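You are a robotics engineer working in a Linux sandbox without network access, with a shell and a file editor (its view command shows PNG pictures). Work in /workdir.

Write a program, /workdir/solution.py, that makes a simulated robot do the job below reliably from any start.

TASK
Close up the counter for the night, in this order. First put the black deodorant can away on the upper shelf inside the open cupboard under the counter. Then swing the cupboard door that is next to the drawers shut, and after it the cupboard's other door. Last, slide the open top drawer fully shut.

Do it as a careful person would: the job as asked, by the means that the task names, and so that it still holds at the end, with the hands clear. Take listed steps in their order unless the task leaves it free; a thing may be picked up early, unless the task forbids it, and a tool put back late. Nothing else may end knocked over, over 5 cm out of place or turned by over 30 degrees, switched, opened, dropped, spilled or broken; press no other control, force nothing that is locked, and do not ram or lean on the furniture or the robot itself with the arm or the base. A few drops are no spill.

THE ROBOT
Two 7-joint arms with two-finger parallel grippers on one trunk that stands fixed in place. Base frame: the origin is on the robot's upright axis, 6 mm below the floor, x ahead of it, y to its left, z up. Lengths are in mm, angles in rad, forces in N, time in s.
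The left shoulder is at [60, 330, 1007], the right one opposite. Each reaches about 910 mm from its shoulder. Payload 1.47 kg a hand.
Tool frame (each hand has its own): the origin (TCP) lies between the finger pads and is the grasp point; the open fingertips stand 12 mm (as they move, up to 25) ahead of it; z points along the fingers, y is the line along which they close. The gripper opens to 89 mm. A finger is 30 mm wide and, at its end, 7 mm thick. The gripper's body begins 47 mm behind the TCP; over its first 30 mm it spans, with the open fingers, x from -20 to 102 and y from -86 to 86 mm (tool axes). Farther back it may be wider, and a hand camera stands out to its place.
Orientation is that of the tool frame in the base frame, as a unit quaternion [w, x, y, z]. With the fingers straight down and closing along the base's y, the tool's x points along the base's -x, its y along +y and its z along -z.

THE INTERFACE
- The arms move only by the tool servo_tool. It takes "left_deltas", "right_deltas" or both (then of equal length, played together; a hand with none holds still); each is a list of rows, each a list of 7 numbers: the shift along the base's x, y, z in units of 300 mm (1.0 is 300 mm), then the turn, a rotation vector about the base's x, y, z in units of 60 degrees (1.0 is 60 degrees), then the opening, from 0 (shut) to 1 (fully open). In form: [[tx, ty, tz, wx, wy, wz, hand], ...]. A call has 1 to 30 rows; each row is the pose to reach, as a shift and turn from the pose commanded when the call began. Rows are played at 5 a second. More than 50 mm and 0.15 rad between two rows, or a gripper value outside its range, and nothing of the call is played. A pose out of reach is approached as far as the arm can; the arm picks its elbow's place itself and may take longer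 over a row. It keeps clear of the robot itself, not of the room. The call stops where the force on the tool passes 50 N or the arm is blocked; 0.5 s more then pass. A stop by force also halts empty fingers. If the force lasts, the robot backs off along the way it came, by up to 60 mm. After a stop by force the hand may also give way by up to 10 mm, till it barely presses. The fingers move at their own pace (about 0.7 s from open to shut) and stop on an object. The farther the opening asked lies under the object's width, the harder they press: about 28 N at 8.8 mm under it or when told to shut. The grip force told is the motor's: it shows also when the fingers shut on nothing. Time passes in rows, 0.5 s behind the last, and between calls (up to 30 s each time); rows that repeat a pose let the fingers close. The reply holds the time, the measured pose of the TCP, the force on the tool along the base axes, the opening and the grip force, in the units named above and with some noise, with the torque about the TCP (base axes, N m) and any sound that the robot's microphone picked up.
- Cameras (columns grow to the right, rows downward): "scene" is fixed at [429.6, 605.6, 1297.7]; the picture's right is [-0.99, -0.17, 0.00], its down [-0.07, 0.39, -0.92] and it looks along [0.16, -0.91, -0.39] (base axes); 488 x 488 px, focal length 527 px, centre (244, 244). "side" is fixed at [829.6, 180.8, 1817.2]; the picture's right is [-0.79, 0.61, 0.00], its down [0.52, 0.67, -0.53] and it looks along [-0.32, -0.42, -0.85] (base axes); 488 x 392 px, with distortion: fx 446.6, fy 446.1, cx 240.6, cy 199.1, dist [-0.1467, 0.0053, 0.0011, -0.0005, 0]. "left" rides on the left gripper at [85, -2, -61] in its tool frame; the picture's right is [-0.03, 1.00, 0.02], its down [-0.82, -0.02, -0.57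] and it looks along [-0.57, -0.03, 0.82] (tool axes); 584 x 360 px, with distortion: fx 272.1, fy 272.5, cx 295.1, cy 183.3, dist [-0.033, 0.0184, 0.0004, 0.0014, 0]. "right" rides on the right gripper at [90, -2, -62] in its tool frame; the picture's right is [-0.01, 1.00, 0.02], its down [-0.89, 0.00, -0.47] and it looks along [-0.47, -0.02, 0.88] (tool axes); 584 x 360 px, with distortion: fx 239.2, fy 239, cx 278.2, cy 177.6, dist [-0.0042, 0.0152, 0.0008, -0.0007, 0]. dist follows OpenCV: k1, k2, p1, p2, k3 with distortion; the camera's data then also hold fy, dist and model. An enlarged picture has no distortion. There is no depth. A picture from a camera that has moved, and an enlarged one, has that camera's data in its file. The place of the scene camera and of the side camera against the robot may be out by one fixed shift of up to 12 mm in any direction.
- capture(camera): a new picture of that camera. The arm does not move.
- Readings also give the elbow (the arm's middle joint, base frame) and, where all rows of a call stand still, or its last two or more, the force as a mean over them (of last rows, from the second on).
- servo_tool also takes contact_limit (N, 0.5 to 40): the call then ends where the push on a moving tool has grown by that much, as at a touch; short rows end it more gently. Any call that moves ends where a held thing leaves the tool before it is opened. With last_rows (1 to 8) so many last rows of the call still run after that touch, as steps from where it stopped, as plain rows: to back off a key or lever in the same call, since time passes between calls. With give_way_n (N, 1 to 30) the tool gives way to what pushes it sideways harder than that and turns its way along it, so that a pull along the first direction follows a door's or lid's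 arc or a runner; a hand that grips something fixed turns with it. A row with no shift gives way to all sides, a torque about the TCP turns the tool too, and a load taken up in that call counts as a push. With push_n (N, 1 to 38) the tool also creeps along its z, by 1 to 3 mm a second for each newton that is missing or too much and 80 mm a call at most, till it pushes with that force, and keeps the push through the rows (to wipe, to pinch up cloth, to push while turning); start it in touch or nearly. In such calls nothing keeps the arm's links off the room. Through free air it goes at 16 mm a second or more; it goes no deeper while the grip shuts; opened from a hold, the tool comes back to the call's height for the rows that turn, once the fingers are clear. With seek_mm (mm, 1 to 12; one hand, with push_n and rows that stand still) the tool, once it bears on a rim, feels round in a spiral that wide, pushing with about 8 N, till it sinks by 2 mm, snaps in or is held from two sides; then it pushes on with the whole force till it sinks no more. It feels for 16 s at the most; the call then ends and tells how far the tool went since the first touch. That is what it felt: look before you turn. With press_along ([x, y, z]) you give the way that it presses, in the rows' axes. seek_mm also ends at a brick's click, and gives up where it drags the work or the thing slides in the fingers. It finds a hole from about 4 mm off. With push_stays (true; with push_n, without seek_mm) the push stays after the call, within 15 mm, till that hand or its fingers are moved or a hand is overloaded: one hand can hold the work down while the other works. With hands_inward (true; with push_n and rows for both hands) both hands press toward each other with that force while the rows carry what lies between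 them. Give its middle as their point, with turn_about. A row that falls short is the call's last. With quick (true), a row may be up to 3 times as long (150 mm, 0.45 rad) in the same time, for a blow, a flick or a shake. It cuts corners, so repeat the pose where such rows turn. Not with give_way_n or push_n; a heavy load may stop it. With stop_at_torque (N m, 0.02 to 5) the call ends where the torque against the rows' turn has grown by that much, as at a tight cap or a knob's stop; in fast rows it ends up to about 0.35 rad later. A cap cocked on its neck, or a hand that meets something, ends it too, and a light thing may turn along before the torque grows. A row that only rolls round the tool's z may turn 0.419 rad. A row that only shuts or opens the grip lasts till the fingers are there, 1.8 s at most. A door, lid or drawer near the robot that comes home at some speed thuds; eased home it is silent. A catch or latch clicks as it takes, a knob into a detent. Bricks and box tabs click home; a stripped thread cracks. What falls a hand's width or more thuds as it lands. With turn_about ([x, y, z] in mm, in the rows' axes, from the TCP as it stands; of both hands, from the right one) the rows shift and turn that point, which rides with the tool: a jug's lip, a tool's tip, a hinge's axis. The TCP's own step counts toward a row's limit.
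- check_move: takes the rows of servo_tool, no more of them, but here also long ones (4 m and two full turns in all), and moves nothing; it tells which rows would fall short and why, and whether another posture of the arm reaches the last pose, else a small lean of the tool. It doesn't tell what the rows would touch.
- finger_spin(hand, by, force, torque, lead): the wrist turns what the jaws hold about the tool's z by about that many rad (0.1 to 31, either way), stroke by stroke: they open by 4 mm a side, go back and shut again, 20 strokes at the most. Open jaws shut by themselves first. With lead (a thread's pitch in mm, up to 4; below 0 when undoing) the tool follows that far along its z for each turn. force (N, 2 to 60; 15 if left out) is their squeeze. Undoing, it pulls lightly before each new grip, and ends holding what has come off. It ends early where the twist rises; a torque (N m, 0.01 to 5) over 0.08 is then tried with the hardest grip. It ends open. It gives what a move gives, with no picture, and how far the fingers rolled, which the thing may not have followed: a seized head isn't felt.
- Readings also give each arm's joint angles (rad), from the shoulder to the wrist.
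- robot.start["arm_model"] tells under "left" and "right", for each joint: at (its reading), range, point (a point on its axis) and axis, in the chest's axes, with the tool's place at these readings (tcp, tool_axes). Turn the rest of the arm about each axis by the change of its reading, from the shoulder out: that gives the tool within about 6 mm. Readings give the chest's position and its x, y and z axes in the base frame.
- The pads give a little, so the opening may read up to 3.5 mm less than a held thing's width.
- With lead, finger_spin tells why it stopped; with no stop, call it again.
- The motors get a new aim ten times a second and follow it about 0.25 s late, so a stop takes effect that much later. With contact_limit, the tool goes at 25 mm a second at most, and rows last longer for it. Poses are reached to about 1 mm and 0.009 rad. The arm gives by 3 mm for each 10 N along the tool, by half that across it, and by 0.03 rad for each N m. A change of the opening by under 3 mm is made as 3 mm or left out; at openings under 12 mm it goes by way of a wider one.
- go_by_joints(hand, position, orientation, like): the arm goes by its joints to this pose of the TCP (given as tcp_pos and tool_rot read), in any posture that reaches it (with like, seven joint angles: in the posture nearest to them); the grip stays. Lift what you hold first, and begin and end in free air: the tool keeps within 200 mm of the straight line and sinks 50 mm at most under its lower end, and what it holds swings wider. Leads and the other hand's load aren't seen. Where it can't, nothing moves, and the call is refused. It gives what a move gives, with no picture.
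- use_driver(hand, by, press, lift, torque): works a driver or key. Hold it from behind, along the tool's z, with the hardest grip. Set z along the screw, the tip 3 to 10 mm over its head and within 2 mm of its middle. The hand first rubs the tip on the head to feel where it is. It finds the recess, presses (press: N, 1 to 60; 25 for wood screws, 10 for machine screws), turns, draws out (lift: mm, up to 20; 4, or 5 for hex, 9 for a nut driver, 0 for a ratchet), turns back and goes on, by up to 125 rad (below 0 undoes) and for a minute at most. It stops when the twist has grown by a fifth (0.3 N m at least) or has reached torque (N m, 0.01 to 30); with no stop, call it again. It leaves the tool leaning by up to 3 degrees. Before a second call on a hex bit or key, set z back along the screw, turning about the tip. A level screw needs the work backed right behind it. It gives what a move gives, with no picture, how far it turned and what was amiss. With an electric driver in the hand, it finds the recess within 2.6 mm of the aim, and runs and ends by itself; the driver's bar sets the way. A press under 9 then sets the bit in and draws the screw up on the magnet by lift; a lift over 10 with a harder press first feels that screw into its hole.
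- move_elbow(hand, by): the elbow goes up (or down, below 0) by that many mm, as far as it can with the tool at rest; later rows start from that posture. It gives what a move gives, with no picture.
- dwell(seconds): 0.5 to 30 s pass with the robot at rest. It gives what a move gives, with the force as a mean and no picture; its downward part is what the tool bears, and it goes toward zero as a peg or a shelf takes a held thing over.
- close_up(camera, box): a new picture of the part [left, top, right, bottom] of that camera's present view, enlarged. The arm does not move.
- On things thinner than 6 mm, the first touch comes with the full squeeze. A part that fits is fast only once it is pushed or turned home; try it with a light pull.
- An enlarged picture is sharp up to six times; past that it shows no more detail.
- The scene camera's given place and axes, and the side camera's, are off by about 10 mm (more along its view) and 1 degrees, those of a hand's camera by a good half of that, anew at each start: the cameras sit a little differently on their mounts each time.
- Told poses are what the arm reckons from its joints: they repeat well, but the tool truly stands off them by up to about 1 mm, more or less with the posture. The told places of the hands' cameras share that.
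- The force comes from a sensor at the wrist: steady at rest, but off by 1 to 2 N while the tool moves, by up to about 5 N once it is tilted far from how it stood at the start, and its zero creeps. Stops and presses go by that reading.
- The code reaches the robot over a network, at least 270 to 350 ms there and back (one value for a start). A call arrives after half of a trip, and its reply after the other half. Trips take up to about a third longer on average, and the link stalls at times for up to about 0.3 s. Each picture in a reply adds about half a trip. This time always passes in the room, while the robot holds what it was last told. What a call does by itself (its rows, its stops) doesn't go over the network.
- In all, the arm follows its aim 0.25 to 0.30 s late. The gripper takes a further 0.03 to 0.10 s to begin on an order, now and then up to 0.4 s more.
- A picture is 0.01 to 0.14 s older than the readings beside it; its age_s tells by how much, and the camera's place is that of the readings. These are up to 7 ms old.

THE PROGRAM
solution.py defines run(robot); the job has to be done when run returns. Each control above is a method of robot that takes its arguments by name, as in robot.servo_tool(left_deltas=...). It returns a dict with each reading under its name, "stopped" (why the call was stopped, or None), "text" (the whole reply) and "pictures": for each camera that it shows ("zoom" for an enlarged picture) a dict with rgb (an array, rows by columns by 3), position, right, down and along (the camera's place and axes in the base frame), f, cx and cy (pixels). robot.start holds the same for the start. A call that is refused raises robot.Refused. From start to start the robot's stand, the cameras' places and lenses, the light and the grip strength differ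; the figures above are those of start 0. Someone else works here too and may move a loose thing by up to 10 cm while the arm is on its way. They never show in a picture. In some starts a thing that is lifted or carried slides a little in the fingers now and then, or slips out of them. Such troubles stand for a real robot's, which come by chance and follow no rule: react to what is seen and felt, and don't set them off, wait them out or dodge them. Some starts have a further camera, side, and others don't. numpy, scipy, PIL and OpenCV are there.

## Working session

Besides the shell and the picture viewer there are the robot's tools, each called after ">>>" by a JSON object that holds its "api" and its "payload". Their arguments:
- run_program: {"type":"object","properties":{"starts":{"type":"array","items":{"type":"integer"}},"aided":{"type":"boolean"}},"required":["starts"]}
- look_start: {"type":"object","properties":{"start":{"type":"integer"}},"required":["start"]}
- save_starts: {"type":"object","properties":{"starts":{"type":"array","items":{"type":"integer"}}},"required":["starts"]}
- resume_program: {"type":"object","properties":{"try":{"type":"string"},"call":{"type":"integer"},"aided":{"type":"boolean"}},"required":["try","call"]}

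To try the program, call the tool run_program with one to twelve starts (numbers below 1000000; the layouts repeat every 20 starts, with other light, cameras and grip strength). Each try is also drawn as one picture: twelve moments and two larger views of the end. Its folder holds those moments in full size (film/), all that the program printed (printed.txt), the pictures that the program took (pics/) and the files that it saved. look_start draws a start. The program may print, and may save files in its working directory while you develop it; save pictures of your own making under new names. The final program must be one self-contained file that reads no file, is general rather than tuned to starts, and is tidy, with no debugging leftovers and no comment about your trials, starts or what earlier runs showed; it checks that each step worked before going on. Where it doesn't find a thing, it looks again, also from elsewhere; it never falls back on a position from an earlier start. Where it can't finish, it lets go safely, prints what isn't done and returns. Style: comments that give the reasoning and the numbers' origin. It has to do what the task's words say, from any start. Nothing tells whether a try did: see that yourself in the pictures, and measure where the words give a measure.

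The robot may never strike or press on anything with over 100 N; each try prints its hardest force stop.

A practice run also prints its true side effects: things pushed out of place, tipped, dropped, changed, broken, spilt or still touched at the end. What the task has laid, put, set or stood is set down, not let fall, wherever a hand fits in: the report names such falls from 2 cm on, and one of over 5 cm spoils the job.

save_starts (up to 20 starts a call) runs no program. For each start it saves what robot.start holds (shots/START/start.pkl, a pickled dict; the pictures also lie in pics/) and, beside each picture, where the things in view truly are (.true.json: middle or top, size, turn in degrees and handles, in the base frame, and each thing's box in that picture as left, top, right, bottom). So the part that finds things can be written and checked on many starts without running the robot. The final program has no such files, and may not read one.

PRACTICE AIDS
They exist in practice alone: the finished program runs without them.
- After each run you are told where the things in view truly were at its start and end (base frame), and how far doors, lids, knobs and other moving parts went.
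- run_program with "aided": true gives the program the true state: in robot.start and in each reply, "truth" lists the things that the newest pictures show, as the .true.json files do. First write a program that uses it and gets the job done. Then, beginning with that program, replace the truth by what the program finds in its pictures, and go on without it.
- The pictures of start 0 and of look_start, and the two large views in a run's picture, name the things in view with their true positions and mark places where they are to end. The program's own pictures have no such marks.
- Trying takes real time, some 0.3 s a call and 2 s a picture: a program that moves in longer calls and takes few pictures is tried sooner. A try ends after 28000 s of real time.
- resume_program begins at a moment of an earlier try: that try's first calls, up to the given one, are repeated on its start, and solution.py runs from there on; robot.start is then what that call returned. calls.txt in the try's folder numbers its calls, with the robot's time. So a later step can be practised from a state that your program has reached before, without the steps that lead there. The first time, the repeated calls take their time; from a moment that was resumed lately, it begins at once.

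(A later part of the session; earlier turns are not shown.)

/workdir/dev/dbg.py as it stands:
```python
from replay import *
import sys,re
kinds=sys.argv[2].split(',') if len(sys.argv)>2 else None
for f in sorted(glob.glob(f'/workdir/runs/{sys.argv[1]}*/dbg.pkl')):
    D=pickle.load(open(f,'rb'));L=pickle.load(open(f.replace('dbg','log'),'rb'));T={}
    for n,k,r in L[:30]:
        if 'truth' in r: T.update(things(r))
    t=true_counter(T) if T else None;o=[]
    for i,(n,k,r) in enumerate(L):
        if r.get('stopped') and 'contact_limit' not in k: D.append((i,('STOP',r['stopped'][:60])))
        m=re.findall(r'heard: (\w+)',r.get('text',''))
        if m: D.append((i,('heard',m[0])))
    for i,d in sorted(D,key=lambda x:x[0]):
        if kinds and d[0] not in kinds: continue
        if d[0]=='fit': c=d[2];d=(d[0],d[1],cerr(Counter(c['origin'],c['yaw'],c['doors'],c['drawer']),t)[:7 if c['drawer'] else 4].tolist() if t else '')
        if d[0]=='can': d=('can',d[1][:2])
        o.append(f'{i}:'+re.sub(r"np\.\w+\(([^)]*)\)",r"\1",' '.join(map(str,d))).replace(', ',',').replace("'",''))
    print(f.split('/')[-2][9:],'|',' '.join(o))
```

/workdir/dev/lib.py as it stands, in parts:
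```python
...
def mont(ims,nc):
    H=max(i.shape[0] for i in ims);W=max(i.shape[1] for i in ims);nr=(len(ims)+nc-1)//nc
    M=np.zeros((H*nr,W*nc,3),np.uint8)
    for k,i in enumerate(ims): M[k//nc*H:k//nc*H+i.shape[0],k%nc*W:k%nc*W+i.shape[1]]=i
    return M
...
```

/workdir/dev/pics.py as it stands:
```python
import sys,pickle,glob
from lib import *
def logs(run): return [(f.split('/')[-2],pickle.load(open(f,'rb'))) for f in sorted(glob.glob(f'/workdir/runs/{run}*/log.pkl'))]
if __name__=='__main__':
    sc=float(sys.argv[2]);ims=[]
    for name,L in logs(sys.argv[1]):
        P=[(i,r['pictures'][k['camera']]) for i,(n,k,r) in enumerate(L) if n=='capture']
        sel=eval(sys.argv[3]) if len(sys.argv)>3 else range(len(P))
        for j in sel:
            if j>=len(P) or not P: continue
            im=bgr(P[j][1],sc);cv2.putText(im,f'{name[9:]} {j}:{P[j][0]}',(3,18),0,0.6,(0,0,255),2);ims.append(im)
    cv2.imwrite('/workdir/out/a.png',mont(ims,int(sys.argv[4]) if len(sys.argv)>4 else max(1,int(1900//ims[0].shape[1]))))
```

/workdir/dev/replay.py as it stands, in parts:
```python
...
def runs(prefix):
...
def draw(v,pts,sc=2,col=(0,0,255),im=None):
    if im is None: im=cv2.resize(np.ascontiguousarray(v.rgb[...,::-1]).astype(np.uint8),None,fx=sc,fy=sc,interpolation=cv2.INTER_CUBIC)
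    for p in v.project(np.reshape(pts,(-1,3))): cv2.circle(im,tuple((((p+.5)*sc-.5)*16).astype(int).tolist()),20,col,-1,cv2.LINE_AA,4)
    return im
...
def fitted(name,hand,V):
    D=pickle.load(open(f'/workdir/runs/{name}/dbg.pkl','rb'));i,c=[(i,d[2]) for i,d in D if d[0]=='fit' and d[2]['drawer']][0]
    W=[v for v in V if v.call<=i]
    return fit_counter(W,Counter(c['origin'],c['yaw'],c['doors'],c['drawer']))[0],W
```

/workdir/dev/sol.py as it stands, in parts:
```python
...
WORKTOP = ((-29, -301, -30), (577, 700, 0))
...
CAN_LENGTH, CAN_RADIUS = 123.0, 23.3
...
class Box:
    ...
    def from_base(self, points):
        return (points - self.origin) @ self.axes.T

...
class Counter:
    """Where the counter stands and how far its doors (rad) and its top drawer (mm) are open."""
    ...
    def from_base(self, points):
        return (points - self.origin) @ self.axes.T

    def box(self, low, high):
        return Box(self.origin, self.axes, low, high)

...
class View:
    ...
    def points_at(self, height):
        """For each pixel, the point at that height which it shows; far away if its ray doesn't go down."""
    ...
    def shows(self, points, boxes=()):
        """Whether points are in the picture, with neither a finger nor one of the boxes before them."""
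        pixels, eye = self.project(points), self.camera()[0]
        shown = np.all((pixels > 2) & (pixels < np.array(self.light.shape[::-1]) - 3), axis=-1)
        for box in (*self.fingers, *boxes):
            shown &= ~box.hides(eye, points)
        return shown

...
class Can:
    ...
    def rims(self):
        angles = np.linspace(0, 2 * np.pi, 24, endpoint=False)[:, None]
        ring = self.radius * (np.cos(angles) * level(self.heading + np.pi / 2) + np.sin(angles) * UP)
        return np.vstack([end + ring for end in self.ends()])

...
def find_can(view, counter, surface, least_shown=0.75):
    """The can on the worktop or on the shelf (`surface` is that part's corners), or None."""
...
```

```bash
cd /workdir/dev; cat src/40_counter.py; cat load.py build.sh; sed -n 1,60p t17.py; ls ../runs | tail -30
```

```text
def search_worktop(views, shoulder):
    """The counter's rough stand: where the worktop's front edge and right end best part wood from grey."""
    cell = 10
    us, vs = np.arange(200, 1500, cell), np.arange(-900, 1300, cell)
    (front, end, _), (back, far_end, _) = WORKTOP
    best, found = -np.inf, None
    for yaw in np.radians(np.arange(-70, 50, 2.5)):
        frame = Counter((*shoulder[:2], USUAL_HEIGHT), yaw)
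        points = frame.to_base(grid(us, vs, [0])[:, :, 0])
        warmth = mean_of_seen([view.sample(view.warmth, points) for view in views], 0)
        runs = []
        for axis, length in ((0, far_end - end), (1, back - front)):
            step = np.nan_to_num(np.roll(warmth, -2, axis) - np.roll(warmth, 2, axis)).clip(-WOOD_STEP, WOOD_STEP)
            step = ndimage.uniform_filter1d(step / WOOD_STEP, 3, axis)
            count = length // cell
            runs.append(length * ndimage.uniform_filter1d(step, count, 1 - axis, mode="constant", origin=-(count // 2)))
        score = (runs[0].clip(0) * runs[1].clip(0, 400))[:60, :110]
        i, j = np.unravel_index(np.argmax(score), score.shape)
        if score[i, j] > best:
            best, found = score[i, j], Counter(frame.to_base([us[i] - front, vs[j] - end, 0]), yaw)
    return found


def top_strip_contrast(views, counter, fronts, span):
    """For each guess at a door or drawer front: how much brighter its narrow top is than both sides."""
    across = np.array([-18, -5, 5, 18]) - FRONT_THICK / 2
    points = np.array([front.to_base(grid(np.linspace(*span, 24), across, [FRONT_TOP])[:, :, 0]) for front in fronts])
    light = np.array([view.sample(view.light, points, [counter.box(*WORKTOP)]) for view in views])
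    steps = np.nan_to_num(mean_of_seen(np.tanh((light[..., [1, 2]] - light[..., [0, 3]]) / 0.08), 0)).mean(axis=1)
    return steps.clip(0).mean(axis=1)


def search_door(views, counter, side, least):
    """A door's angle by its top, or None if that shows nowhere before the worktop."""
    angles = np.radians(np.arange(10, 120, 0.5))
    score = top_strip_contrast(views, counter, [counter.door(side, angle) for angle in angles], (130, 285))
    score = ndimage.gaussian_filter1d(score, 1)
    DBG.append(('door', round(score.max(), 2), round(np.where(abs(angles - angles[np.argmax(score)]) > 0.1, score, -1).max(), 2)))
    return angles[np.argmax(score)] if score.max() > least else None


def search_drawer(views, counter):
    """How far the drawer is out by its front's top, or None if that shows nowhere before the worktop."""
    outs = np.arange(40, 450, 2.0)
    score = top_strip_contrast(views, counter, [counter.drawer_front(out) for out in outs], (30, 370))
    score = ndimage.gaussian_filter1d(score, 1)
    DBG.append(('drawer', round(score.max(), 2), round(np.where(abs(outs - outs[np.argmax(score)]) > 25, score, -1).max(), 2)))
    return outs[np.argmax(score)] if score.max() > BOTH_EDGES else None


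def outline(counter, eye):
    """Points on the counter's sharpest edges, the edges' directions, and which are the worktop's.

    Every edge runs counterclockwise, seen from above, round the wood or round a front's white top.
    """
    (front, end, under), (back, far_end, top) = WORKTOP
    front_z, end_z = (under if eye[0] < front else top), (under if eye[1] < end else top)
    edges = [(counter, (front, far_end - 30, front_z), (front, end + 10, front_z), 40),
             (counter, (front + 10, end, end_z), (back - 20, end, end_z), 25),
             (counter, (back, end + 20, top), (back, far_end - 30, top), 15)]
    for box in (counter.door(LEFT), counter.door(RIGHT), counter.drawer_front()):
        sides = (-FRONT_THICK, 0) if np.linalg.det(box.axes) > 0 else (0, -FRONT_THICK)
        width = box.high[0]
        edges += [(box, (50, sides[0], FRONT_TOP), (width - 10, sides[0], FRONT_TOP), 12),
                  (box, (width - 10, sides[1], FRONT_TOP), (50, sides[1], FRONT_TOP), 12)]
    points, ways, wooden = [], [], []
    for frame, first, last, count in edges:
        first, last = frame.to_base([first, last])
        points.append(np.linspace(first, last, count))
        ways.append(np.tile((last - first) / np.linalg.norm(last - first), (count, 1)))
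        wooden += [frame is counter] * count
    return np.vstack(points), np.vstack(ways), np.array(wooden)


def match_edges(view, counter, reach):
    """Seeks each outline point's edge within `reach` pixels. Gives which were found, where, and the normals."""
    points, ways, wooden = outline(counter, counter.from_base(view.camera()[0]))
    pixels = view.project(points)
    along = view.project(points + ways) - pixels
    along /= np.linalg.norm(along, axis=1, keepdims=True) + 1e-9
    outward = along[:, ::-1] * [-1, 1]
    offsets = np.arange(-reach - 1, reach + 1.01, 0.25)
    patch = (pixels[:, None, None] + outward[:, None, None] * offsets[:, None, None]
             + along[:, None, None] * np.arange(-3, 4, 1.5)[:, None])
    profile = np.where(wooden[:, None], at_pixels(view.warmth, patch).mean(2), at_pixels(view.light, patch).mean(2))
    fall = profile[:, :-8] - profile[:, 8:]
    shown = view.shows(points, [counter.box(*WORKTOP)])
    found = shown & (fall.max(axis=1) > 0.04)
    places = pixels + outward * offsets[4:-4][fall.argmax(axis=1), None]
    return shown, found, places[found], outward[found]


def fit_counter(views, counter, height=None):
    """Fits the counter and the camera's mounting error to the edges in all views.

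    `height` is the worktop's, if it has been touched. Gives the counter and the share of edge points that agree.
    """
    hand = views[0].hand

    def unpack(x):
        return Counter(x[:3], x[3], {LEFT: x[4], RIGHT: x[5]}, x[6]), x[7:]

    def misses(x, eyes, matches):
        guess, mount_error = unpack(x)
        return np.concatenate([
            ((view.project(outline(guess, eye)[0][found], mount_error) - places) * normals).sum(axis=1)
            for view, eye, (_, found, places, normals) in zip(views, eyes, matches)])

    def residuals(x, eyes, matches, weights):
        return np.concatenate([weights * misses(x, eyes, matches), (x - expected) / leeway])

    x = np.array([*counter.origin, counter.yaw, *counter.doors.values(), counter.drawer, *hand.mount_error])
    expected = np.concatenate([x[:7], np.zeros(6)])
    leeway = np.array([100, 100, 100, 1, 1, 1, 100, 4, 4, 5, 0.008, 0.008, 0.008])
    if height is not None:
        expected[2], leeway[2] = height, 0.5
    for reach in (8, 5, 3, 2):
        eyes = [counter.from_base(view.camera()[0]) for view in views]
        matches = [match_edges(view, counter, reach) for view in views]
        for _ in range(2):
            weights = 0.4 / np.sqrt(1 + (misses(x, eyes, matches) / (reach / 3)) ** 2)
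            x = least_squares(residuals, x, method='lm', x_scale=leeway, ftol=1e-3, args=(eyes, matches, weights)).x
        counter, hand.mount_error = unpack(x)
    agreeing = np.sum(np.abs(misses(x, eyes, matches)) < 1.2)
    return counter, agreeing / max(1, sum(shown.sum() for shown, *_ in matches))
import glob,types,sys,pickle
import numpy as np
from truth import *
from frame import cabframe
np.set_printoptions(precision=2,suppress=True,linewidth=220)
src=''.join(open(f).read() for f in sorted(glob.glob('/workdir/dev/src/*.py')))
open('/workdir/dev/sol.py','w').write(src)
import sol
from sol import *
def true_counter(T):
    if not isinstance(T,dict) or 'things' in T: T={t['name']:t for t in (T['things'] if isinstance(T,dict) else T)}
    o,M,w=cabframe(T)
    return Counter(o+[0,0,390.5],np.arctan2(M[0,1],M[0,0]),{LEFT:np.radians(T['left stock cupboard door']['now']),RIGHT:np.radians(T['right stock cupboard door']['now'])},T['top drawer unit drawer']['now'])
def fkpose(m,q):
    R,t=m.links(np.array(q,float));return R[6]@m.tcp+t[6],R[6]@m.tool
def worst(g,n=4): return ' '.join('%s %.0f'%(k,v) for k,v in sorted(g.items(),key=lambda kv:kv[1])[:n])
cd /workdir/dev && cat src/*.py wrap.py > ../solution.py && python3 -m py_compile ../solution.py
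from replay import *
from t9 import swivelled
def mkjob(s,k=0):
    j=Job(types.SimpleNamespace(start=start(s)));j.counter=true_counter(truth(s));h=j.facing();rd=j.aloft(h,330,150,15)
    setpose(j,swivelled(j.hand.model,rd,h,k));return j
def setpose(j,q):
    p,R=fkpose(j.hand.model,q);j.hand.readings={'right_tcp_pos':p,'right_tool_rot':np.roll(Rotation.from_matrix(R).as_quat(),1),'right_joint angles':q,'right_gripper_width':0}
def why(j,path,name):
    m=j.hand.model;q=j.hand.joints;tr=[];st=in_steps([j.hand.pose,*path],25,0.1)
    for i,p in enumerate(st):
        q=m.solve(q,p)
        if q is None: return f'noik{i}/{len(st)}'
        bad=np.where((q<m.range[:,0]+.1)|(q>m.range[:,1]-.1))[0]
        if len(bad): return f'q{bad[0]+1}@{i}/{len(st)}'
        tr.append(q)
    parts={n:b for n,b in j.counter.parts().items() if n not in(name,name+' handle')}
    g=[m.gaps([q],parts) for q in tr];i=int(np.argmin([min(x.values()) for x in g]))
    return worst(g[i],1)+f'@{i}/{len(st)} j%.2f'%np.abs(np.diff(tr,axis=0)).max()
if __name__=='__main__':
  leans = np.array([(0, 0, 0), (0.26, 0, 0), (0, -0.35 , 0), (-0.25, -0.25 , 0)])
  for s,side in((0,-1),(4,1),(4,-1),(1,1),(1,-1),(7,1)):
    j=mkjob(s)
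    if side<0: j.counter.doors[1]=0
    print(s,side,' | '.join(why(j,j.door_sweep(side,l*[1,side,1],tw*side,0),DOOR_NAMES[side]) for l in leans for tw in(0,.8)))
002_start5
003_start5
004_start5
005_start5
007_start40
007_start41
007_start44
007_start47
007_start48
007_start55
008_start60
008_start61
008_start64
008_start68
009_start55
009_start60
009_start62
009_start63
009_start64
009_start67
009_start68
010_start66
010_start69
010_start70
010_start71
010_start72
010_start73
010_start74
010_start88
```

```bash
cd /workdir/dev; python dbg.py 010 can,'set down','on shelf',STOP,heard; cat lib.py | head -60
```

```text
66 | 26:can [2.1,2.1] 33:can [0.9,1.1] 35:can [3.1] 53:set down True [110.5,90.0,-350.5] 56:can [0.4,0.8] 56:on shelf [126.9,94.2,-356.9] 65:heard click 80:heard click 95:heard click
69 | 26:can [2.4,2.7] 33:can [1.0,1.2] 35:can [] 39:can [2.4,2.6] 46:can [1.0,1.3] 48:can [] 52:can [2.5,2.6] 59:can [1.0,1.3] 61:can [] 65:can [2.3,2.6] 72:can [1.0,1.2] 74:can [] 78:can [2.5,2.5] 85:can [1.0,1.4] 87:can [] 91:can [2.4,2.6] 98:can [1.0,1.2] 100:can []
70 | 26:can [2.4,2.5] 33:can [0.9,1.3] 35:can [1.4,3.0] 53:set down True [109.9,90.6,-350.2] 56:can [0.9,1.1] 56:on shelf [124.8,95.1,-357.8] 65:heard click 79:heard click 93:heard click
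71 | 26:can [1.9,2.6] 33:can [0.8,0.9] 35:can [1.8,4.3] 53:set down True [110.4,89.9,-350.6] 56:can [0.6,0.6] 56:on shelf [128.2,92.3,-356.5] 65:heard click 79:heard click 93:heard click
72 | 26:can [2.1,2.8] 33:can [1.0,1.2] 35:can [2.0,3.8] 53:set down True [110.6,89.6,-349.9] 56:can [0.9,1.1] 56:on shelf [129.4,90.1,-356.7] 65:heard click 79:heard click 94:heard click
73 | 26:can [2.1,2.5] 33:can [0.8,1.2] 35:can [2.1] 53:set down True [109.9,90.1,-346.6] 56:can [0.7,0.8] 56:on shelf [129.3,94.9,-356.6] 65:heard click 79:heard click 94:heard click
74 | 26:can [2.1,2.4] 33:can [0.9,1.4] 35:can [1.7,4.4] 53:set down True [110.5,90.2,-343.5] 56:can [1.3,1.8] 56:on shelf [124.3,94.3,-358.2] 65:heard click 79:heard click 94:heard click
88 | 26:can [1.9,2.3] 33:can [0.8,1.5] 35:can [2.6,5.0] 53:set down True [111.2,90.0,-350.4] 56:can [0.7,0.8] 56:on shelf [127.6,88.5,-356.6] 65:heard click 79:heard click 94:heard click
import numpy as np, cv2
from scipy.spatial.transform import Rotation as Rot
def project(p,P):
    P=np.atleast_2d(P)-p['position']
    z=P@p['along'];x=P@p['right']/z;y=P@p['down']/z
    k1,k2,p1,p2,k3=p['dist'] if p.get('dist') is not None else (0,0,0,0,0)
    r2=x*x+y*y;g=1+k1*r2+k2*r2**2+k3*r2**3
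    xd=x*g+2*p1*x*y+p2*(r2+2*x*x);yd=y*g+p1*(r2+2*y*y)+2*p2*x*y
    return np.c_[p['f']*xd+p['cx'],p.get('fy',p['f'])*yd+p['cy']],(z>20)&(r2<3)
def ray(p,uv):
    K=np.array([[p['f'],0,p['cx']],[0,p.get('fy',p['f']),p['cy']],[0,0,1.]])
    d=np.array(p['dist'],float) if p.get('dist') is not None else np.zeros(5)
    n=cv2.undistortPoints(np.array(uv,float).reshape(-1,1,2),K,d).reshape(-1,2)
    return n[:,:1]*p['right']+n[:,1:]*p['down']+p['along']
def onz(p,uv,z):
    r=ray(p,uv);return p['position']+r*((z-p['position'][2])/r[:,2:])
def line(im,p,a,b,sc=1,col=(0,0,255)):
    t=np.linspace(0,1,40)[:,None];uv,ok=project(p,np.array(a)*(1-t)+np.array(b)*t)
    for i in range(39):
        if ok[i] and ok[i+1] and i%2==0: cv2.line(im,tuple((uv[i]*sc*16-8).astype(int).tolist()),tuple((uv[i+1]*sc*16-8).astype(int).tolist()),col,1,cv2.LINE_AA,4)
def boxedges(lo,hi):
    E=[]
    for ax in range(3):
        for i in (0,1):
            for j in (0,1):
                a=np.array(lo,float);o=[k for k in range(3) if k!=ax]
                a[o[0]]=(lo,hi)[i][o[0]];a[o[1]]=(lo,hi)[j][o[1]];b=a.copy();b[ax]=hi[ax];E.append((a,b))
    return E
def bgr(p,sc=1):
    return cv2.resize(np.ascontiguousarray(p['rgb'][...,::-1]).astype(np.uint8),None,fx=sc,fy=sc,interpolation=cv2.INTER_CUBIC)
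def mont(ims,nc):
    H=max(i.shape[0] for i in ims);W=max(i.shape[1] for i in ims);nr=(len(ims)+nc-1)//nc
    M=np.zeros((H*nr,W*nc,3),np.uint8)
    for k,i in enumerate(ims): M[k//nc*H:k//nc*H+i.shape[0],k%nc*W:k%nc*W+i.shape[1]]=i
    return M
def fk(m,q):
    R=np.eye(3);t=np.zeros(3);out=[]
    for i in range(7):
        a=np.array(m['axis'][i]);a/=np.linalg.norm(a);p=np.array(m['point'][i])
        r=Rot.from_rotvec(a*(q[i]-m['at'][i])).as_matrix()
        t=t+R@(p-r@p);R=R@r;out.append((R,t))
    return out
```

```bash
cd /workdir/dev; cat > t21.py <<'E'
from replay import *
import sys,os
from multiprocessing import Pool
def cache(prefix):
    out=[]
    for name,hand,V,L in runs(prefix):
        D=pickle.load(open(f'/workdir/runs/{name}/dbg.pkl','rb'))
        f=f'/workdir/out/fit_{name}.pkl'
        if not os.path.exists(f):
            c,W=fitted(name,hand,V);pickle.dump((vars(c),hand.mount_error),open(f,'wb'))
        c,hand.mount_error=pickle.load(open(f,'rb'));c=Counter(c['origin'],c['yaw'],c['doors'],c['drawer'])
        yield name,hand,V,L,D,c
if __name__=='__main__':
  ims=[]
  for name,hand,V,L,D,c in cache('010'):
    calls=[i for i,d in D if d[0]=='can'][:3];W={v.call:v for v in V}
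    can=find_can(W[calls[1]],c,WORKTOP);v=W[calls[2]]
    points=v.points_at(c.origin[2]+CAN_RADIUS);local=c.from_base(points)[...,:2];low,high=np.array(WORKTOP)
    area=np.all((local>low[:2])&(local<high[:2]),axis=-1)&v.shows(points,[c.box(*WORKTOP)])
    light,warmth,green=(i-np.median(i[area]) for i in(v.light,v.warmth,v.green))
    m=(light<-.55)&(warmth<-.08)&(green<.12)|(warmth<-.5)
    im=draw(v,can.rims(),1)
    for mm,col in((area,(0,255,0)),(m&area,(255,0,255))):
        cv2.drawContours(im,cv2.findContours(mm.astype(np.uint8),cv2.RETR_LIST,cv2.CHAIN_APPROX_NONE)[0],-1,col,1)
    ims.append(im)
  cv2.imwrite('/workdir/out/a.png',lib.mont(ims[:6],3))
E
time python t21.py
```

```text
real	0m12.346s
user	0m11.975s
sys	0m0.255s
```

View /workdir/out/a.png

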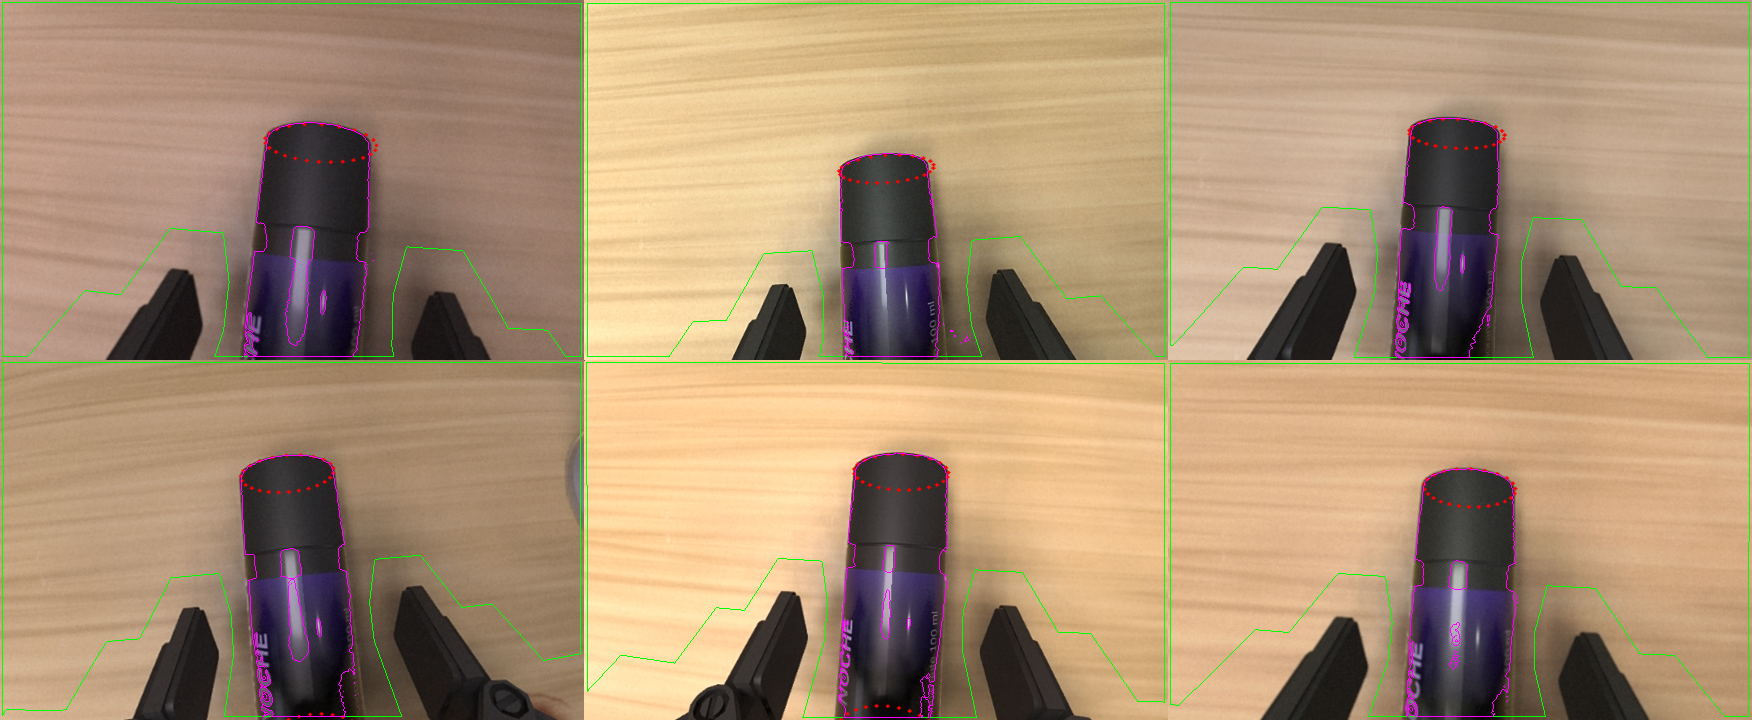

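```bash
cd /workdir/dev; cat > t22.py <<'E'
from t21 import *
for pre in ('008','009','010'):
  for name,hand,V,L,D,c in cache(pre):
    calls=[i for i,d in D if d[0]=='can'][:2];W={v.call:v for v in V}
    o=[]
    for k in calls:
        can=find_can(W[k],c,WORKTOP)
        o.append(can and (c.from_base(can.middle)[:2].round().tolist(),round(np.degrees(np.arctan(np.tan(can.heading-c.yaw))))))
    ws=[round(r['right_gripper_width'],1) for n,k,r in L if n=='servo_tool' and r.get('right_finger_force',0)>5 and r['right_gripper_width']>20]
    ff=[round(r['right_finger_force']) for n,k,r in L if n=='servo_tool' and r.get('right_finger_force',0)>5 and r['right_gripper_width']>20]
    print(name,o,ws,ff[:1])
E
time python t22.py; python pics.py 010_start74 0.5 "range(7,16)" 5
```

```text
008_start60 [([170.0, 100.0], 0), ([163.0, 100.0], -1)] [46.8, 46.8, 46.8, 46.8, 46.8, 46.8, 46.8, 46.8, 46.8] [28]
008_start61 [([168.0, 99.0], 1), ([160.0, 97.0], 0)] [44.8, 44.8, 44.8, 44.8, 44.8, 44.8, 44.8, 44.8, 44.8] [28]
008_start64 [([171.0, 98.0], 1), ([163.0, 98.0], 0)] [47.2, 47.2, 46.8, 46.8, 46.8, 46.8, 46.8, 46.8, 46.8] [28]
008_start68 [([169.0, 99.0], 1), ([166.0, 97.0], 0)] [] []
009_start55 [([157.0, 94.0], 0), ([160.0, 99.0], 0)] [45.5, 45.5, 45.5, 45.5, 45.5, 45.5, 45.5, 45.5, 45.5] [28]
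009_start60 [([171.0, 100.0], 0), ([163.0, 101.0], -1)] [46.8, 46.8, 46.8, 46.8, 46.8, 46.8, 46.8, 46.8, 46.8] [28]
009_start62 [([171.0, 100.0], 0), ([163.0, 99.0], 0)] [47.3, 47.3, 47.3, 46.8, 46.8, 46.8, 46.8, 46.8, 46.8] [29]
009_start63 [([171.0, 98.0], 1), ([161.0, 98.0], 1)] [47.2, 47.2, 47.2, 47.2, 47.2, 47.2, 47.2, 47.2, 47.2] [28]
009_start64 [([160.0, 97.0], 1), ([163.0, 98.0], 0)] [47.2, 47.2, 46.8, 46.8, 46.8, 46.8, 46.8, 46.8, 46.8] [28]
009_start67 [([169.0, 99.0], 0), ([160.0, 101.0], 1)] [46.5, 46.5, 46.5, 45.9, 45.9, 45.9, 45.9, 45.9, 45.9] [28]
009_start68 [([169.0, 99.0], 1), ([165.0, 98.0], 0)] [47.6, 47.6, 47.6, 47.6, 47.6, 47.6, 47.6, 47.6, 47.6] [28]
010_start66 [([167.0, 99.0], 0), ([160.0, 100.0], 0)] [45.5, 45.5, 45.5, 45.5, 45.5, 45.5, 45.5, 45.5, 45.5] [28]
010_start69 [([156.0, 95.0], 1), ([159.0, 98.0], 0)] [] []
010_start70 [([165.0, 99.0], 1), ([158.0, 100.0], 0)] [44.4, 44.4, 44.4, 44.4, 44.4, 44.4, 44.4, 44.4, 44.4] [28]
010_start71 [([171.0, 99.0], 0), ([162.0, 99.0], 0)] [47.6, 47.6, 47.6, 47.6, 47.6, 47.6, 47.6, 47.6, 47.6] [28]
010_start72 [([169.0, 99.0], 1), ([162.0, 100.0], 0)] [48.0, 48.0, 48.0, 48.0, 48.0, 48.0, 48.0, 48.0, 48.0] [28]
010_start73 [([170.0, 98.0], 1), ([162.0, 101.0], 0)] [47.2, 47.2, 47.2, 47.2, 47.2, 47.2, 47.2, 47.2, 47.2] [28]
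010_start74 [([156.0, 96.0], 1), ([159.0, 98.0], 1)] [44.7, 44.7, 44.7, 44.7, 44.7, 44.7, 44.7, 44.7, 44.7] [28]
010_start88 [([170.0, 99.0], 1), ([164.0, 99.0], -1)] [47.7, 47.7, 47.7, 47.7, 47.7, 47.7, 47.7, 47.7, 47.7] [28]
real	0m23.435s
user	0m22.774s
sys	0m0.340s
```

View /workdir/out/a.png

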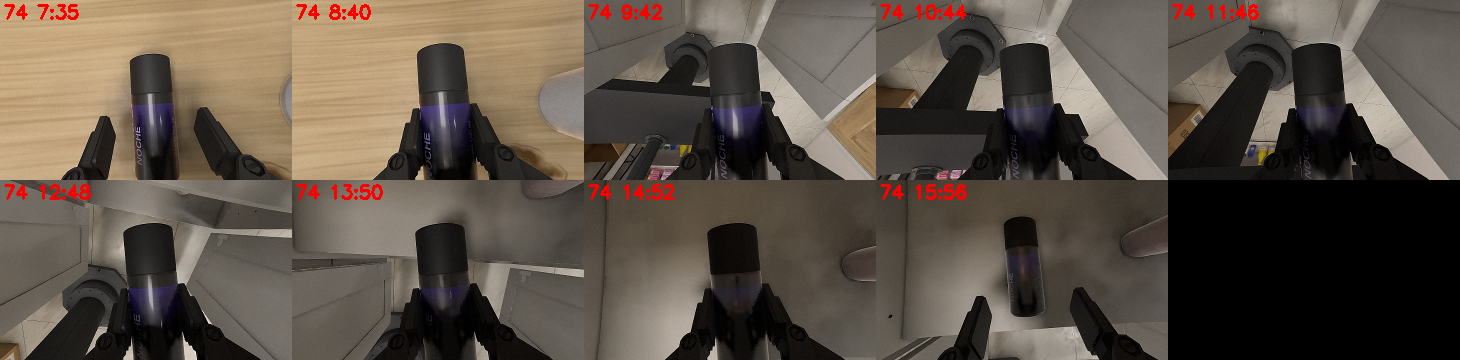

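```bash
cd /workdir/dev; cat > t23.py <<'E'
from t21 import *
for pre in ('009_start62','009_start64','009_start67','010_start72','010_start73','010_start74'):
  for name,hand,V,L,D,c in cache(pre):
    c=[d[2] for i,d in D if d[0]=='fit'][-1];c=Counter(c['origin'],c['yaw'])
    e=[i for i,d in D if d[0]=='set down'][0]
    print(name)
    for i,(n,k,r) in enumerate(L[:e+2]):
        if n=='servo_tool' and (k.get('contact_limit')==4 or i>=e-2):
            print('  ',i,c.from_base(np.array(r['right_tcp_pos'])).round(1),r['right_ft_force'],r['right_ft_torque'],(r['stopped'] or '')[:90])
E
python t23.py; python pics.py "009_start6[247]" 0.4 "range(8,16)" 8
```

```text
009_start62
   36 [147.3  99.6  21.6] [0.9, -0.1, 1.0] [0.0, 0.14, 0.02] stopped in row 15 (right hand): the force on the tool changed by as much as was asked; the
   51 [ 110.5   90.3 -314.5] [1.0, -0.1, -1.2] [0.0, 0.1, 0.03] 
   53 [ 110.1   90.4 -347.2] [1.2, 0.0, -1.3] [0.01, 0.13, 0.03] stopped in row 17 (right hand): the force on the tool changed by as much as was asked; the
   54 [ 110.6   90.4 -346.9] [1.3, 0.0, -0.1] [0.01, 0.14, 0.03] 
009_start64
   36 [146.7  98.5  21.5] [0.1, -0.1, 0.0] [0.02, 0.0, -0.01] stopped in row 17 (right hand): the force on the tool changed by as much as was asked; the
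   51 [ 110.7   89.5 -314.8] [0.3, -0.3, -1.0] [0.04, 0.03, 0.0] 
   53 [ 109.9   90.  -340.5] [0.0, -0.3, -0.6] [0.05, 0.03, 0.02] stopped in row 13 (right hand): the force on the tool changed by as much as was asked; the
   54 [ 110.    90.1 -340.5] [0.4, -0.3, 0.0] [0.05, 0.05, 0.0] 
009_start67
   36 [143.9 100.1  21.4] [0.5, -0.1, 0.7] [0.0, 0.09, 0.0] stopped in row 17 (right hand): the force on the tool changed by as much as was asked; the
   51 [ 109.7   89.8 -314.8] [0.4, 0.2, -0.9] [-0.02, 0.05, -0.02] 
   53 [ 110.2   89.8 -343.1] [0.3, 0.3, -0.7] [-0.03, 0.07, -0.03] stopped in row 15 (right hand): the force on the tool changed by as much as was asked; the
   54 [ 110.2   89.7 -342.5] [0.0, 0.3, 0.1] [-0.03, 0.01, -0.04] 
010_start72
   36 [143.7 100.9  22.5] [1.6, 0.6, -0.7] [-0.06, 0.11, -0.04] stopped in row 17 (right hand): the force on the tool changed by as much as was asked; the
   51 [ 109.6   89.6 -315.3] [1.5, 0.4, -1.8] [-0.06, 0.1, -0.02] 
   53 [ 110.6   89.6 -349.9] [1.3, 0.1, -1.1] [-0.03, -0.05, -0.03] stopped in row 17 (right hand): the force on the tool changed by as much as was asked; the
   54 [ 110.4   89.8 -350. ] [1.3, 0.4, -0.9] [-0.06, 0.06, -0.03] 
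010_start73
   36 [142.6  99.9  22.4] [-0.2, -0.4, 0.8] [0.05, -0.01, 0.03] stopped in row 20 (right hand): the force on the tool changed by as much as was asked; the
   51 [ 110.5   89.9 -314.8] [-0.5, -0.2, -0.5] [0.03, 0.01, 0.0] 
   53 [ 109.9   90.1 -346.6] [-0.2, -0.2, -0.4] [0.04, 0.04, 0.01] stopped in row 15 (right hand): the force on the tool changed by as much as was asked; the
   54 [ 109.5   89.8 -346.2] [-0.3, -0.2, 0.4] [0.03, 0.01, 0.01] 
010_start74
   36 [144.8  97.6  22.5] [-0.2, 0.4, 0.8] [-0.03, -0.01, -0.07] stopped in row 16 (right hand): the force on the tool changed by as much as was asked; the
   51 [ 110.2   90.2 -314.3] [-0.2, 0.2, -0.6] [0.01, -0.01, -0.06] 
   53 [ 110.5   90.2 -343.5] [-0.3, 0.1, -0.2] [0.01, 0.02, -0.05] stopped in row 15 (right hand): the force on the tool changed by as much as was asked; the
   54 [ 110.4   90.2 -343.4] [-0.3, 0.2, 0.4] [0.0, 0.0, -0.06] 
```

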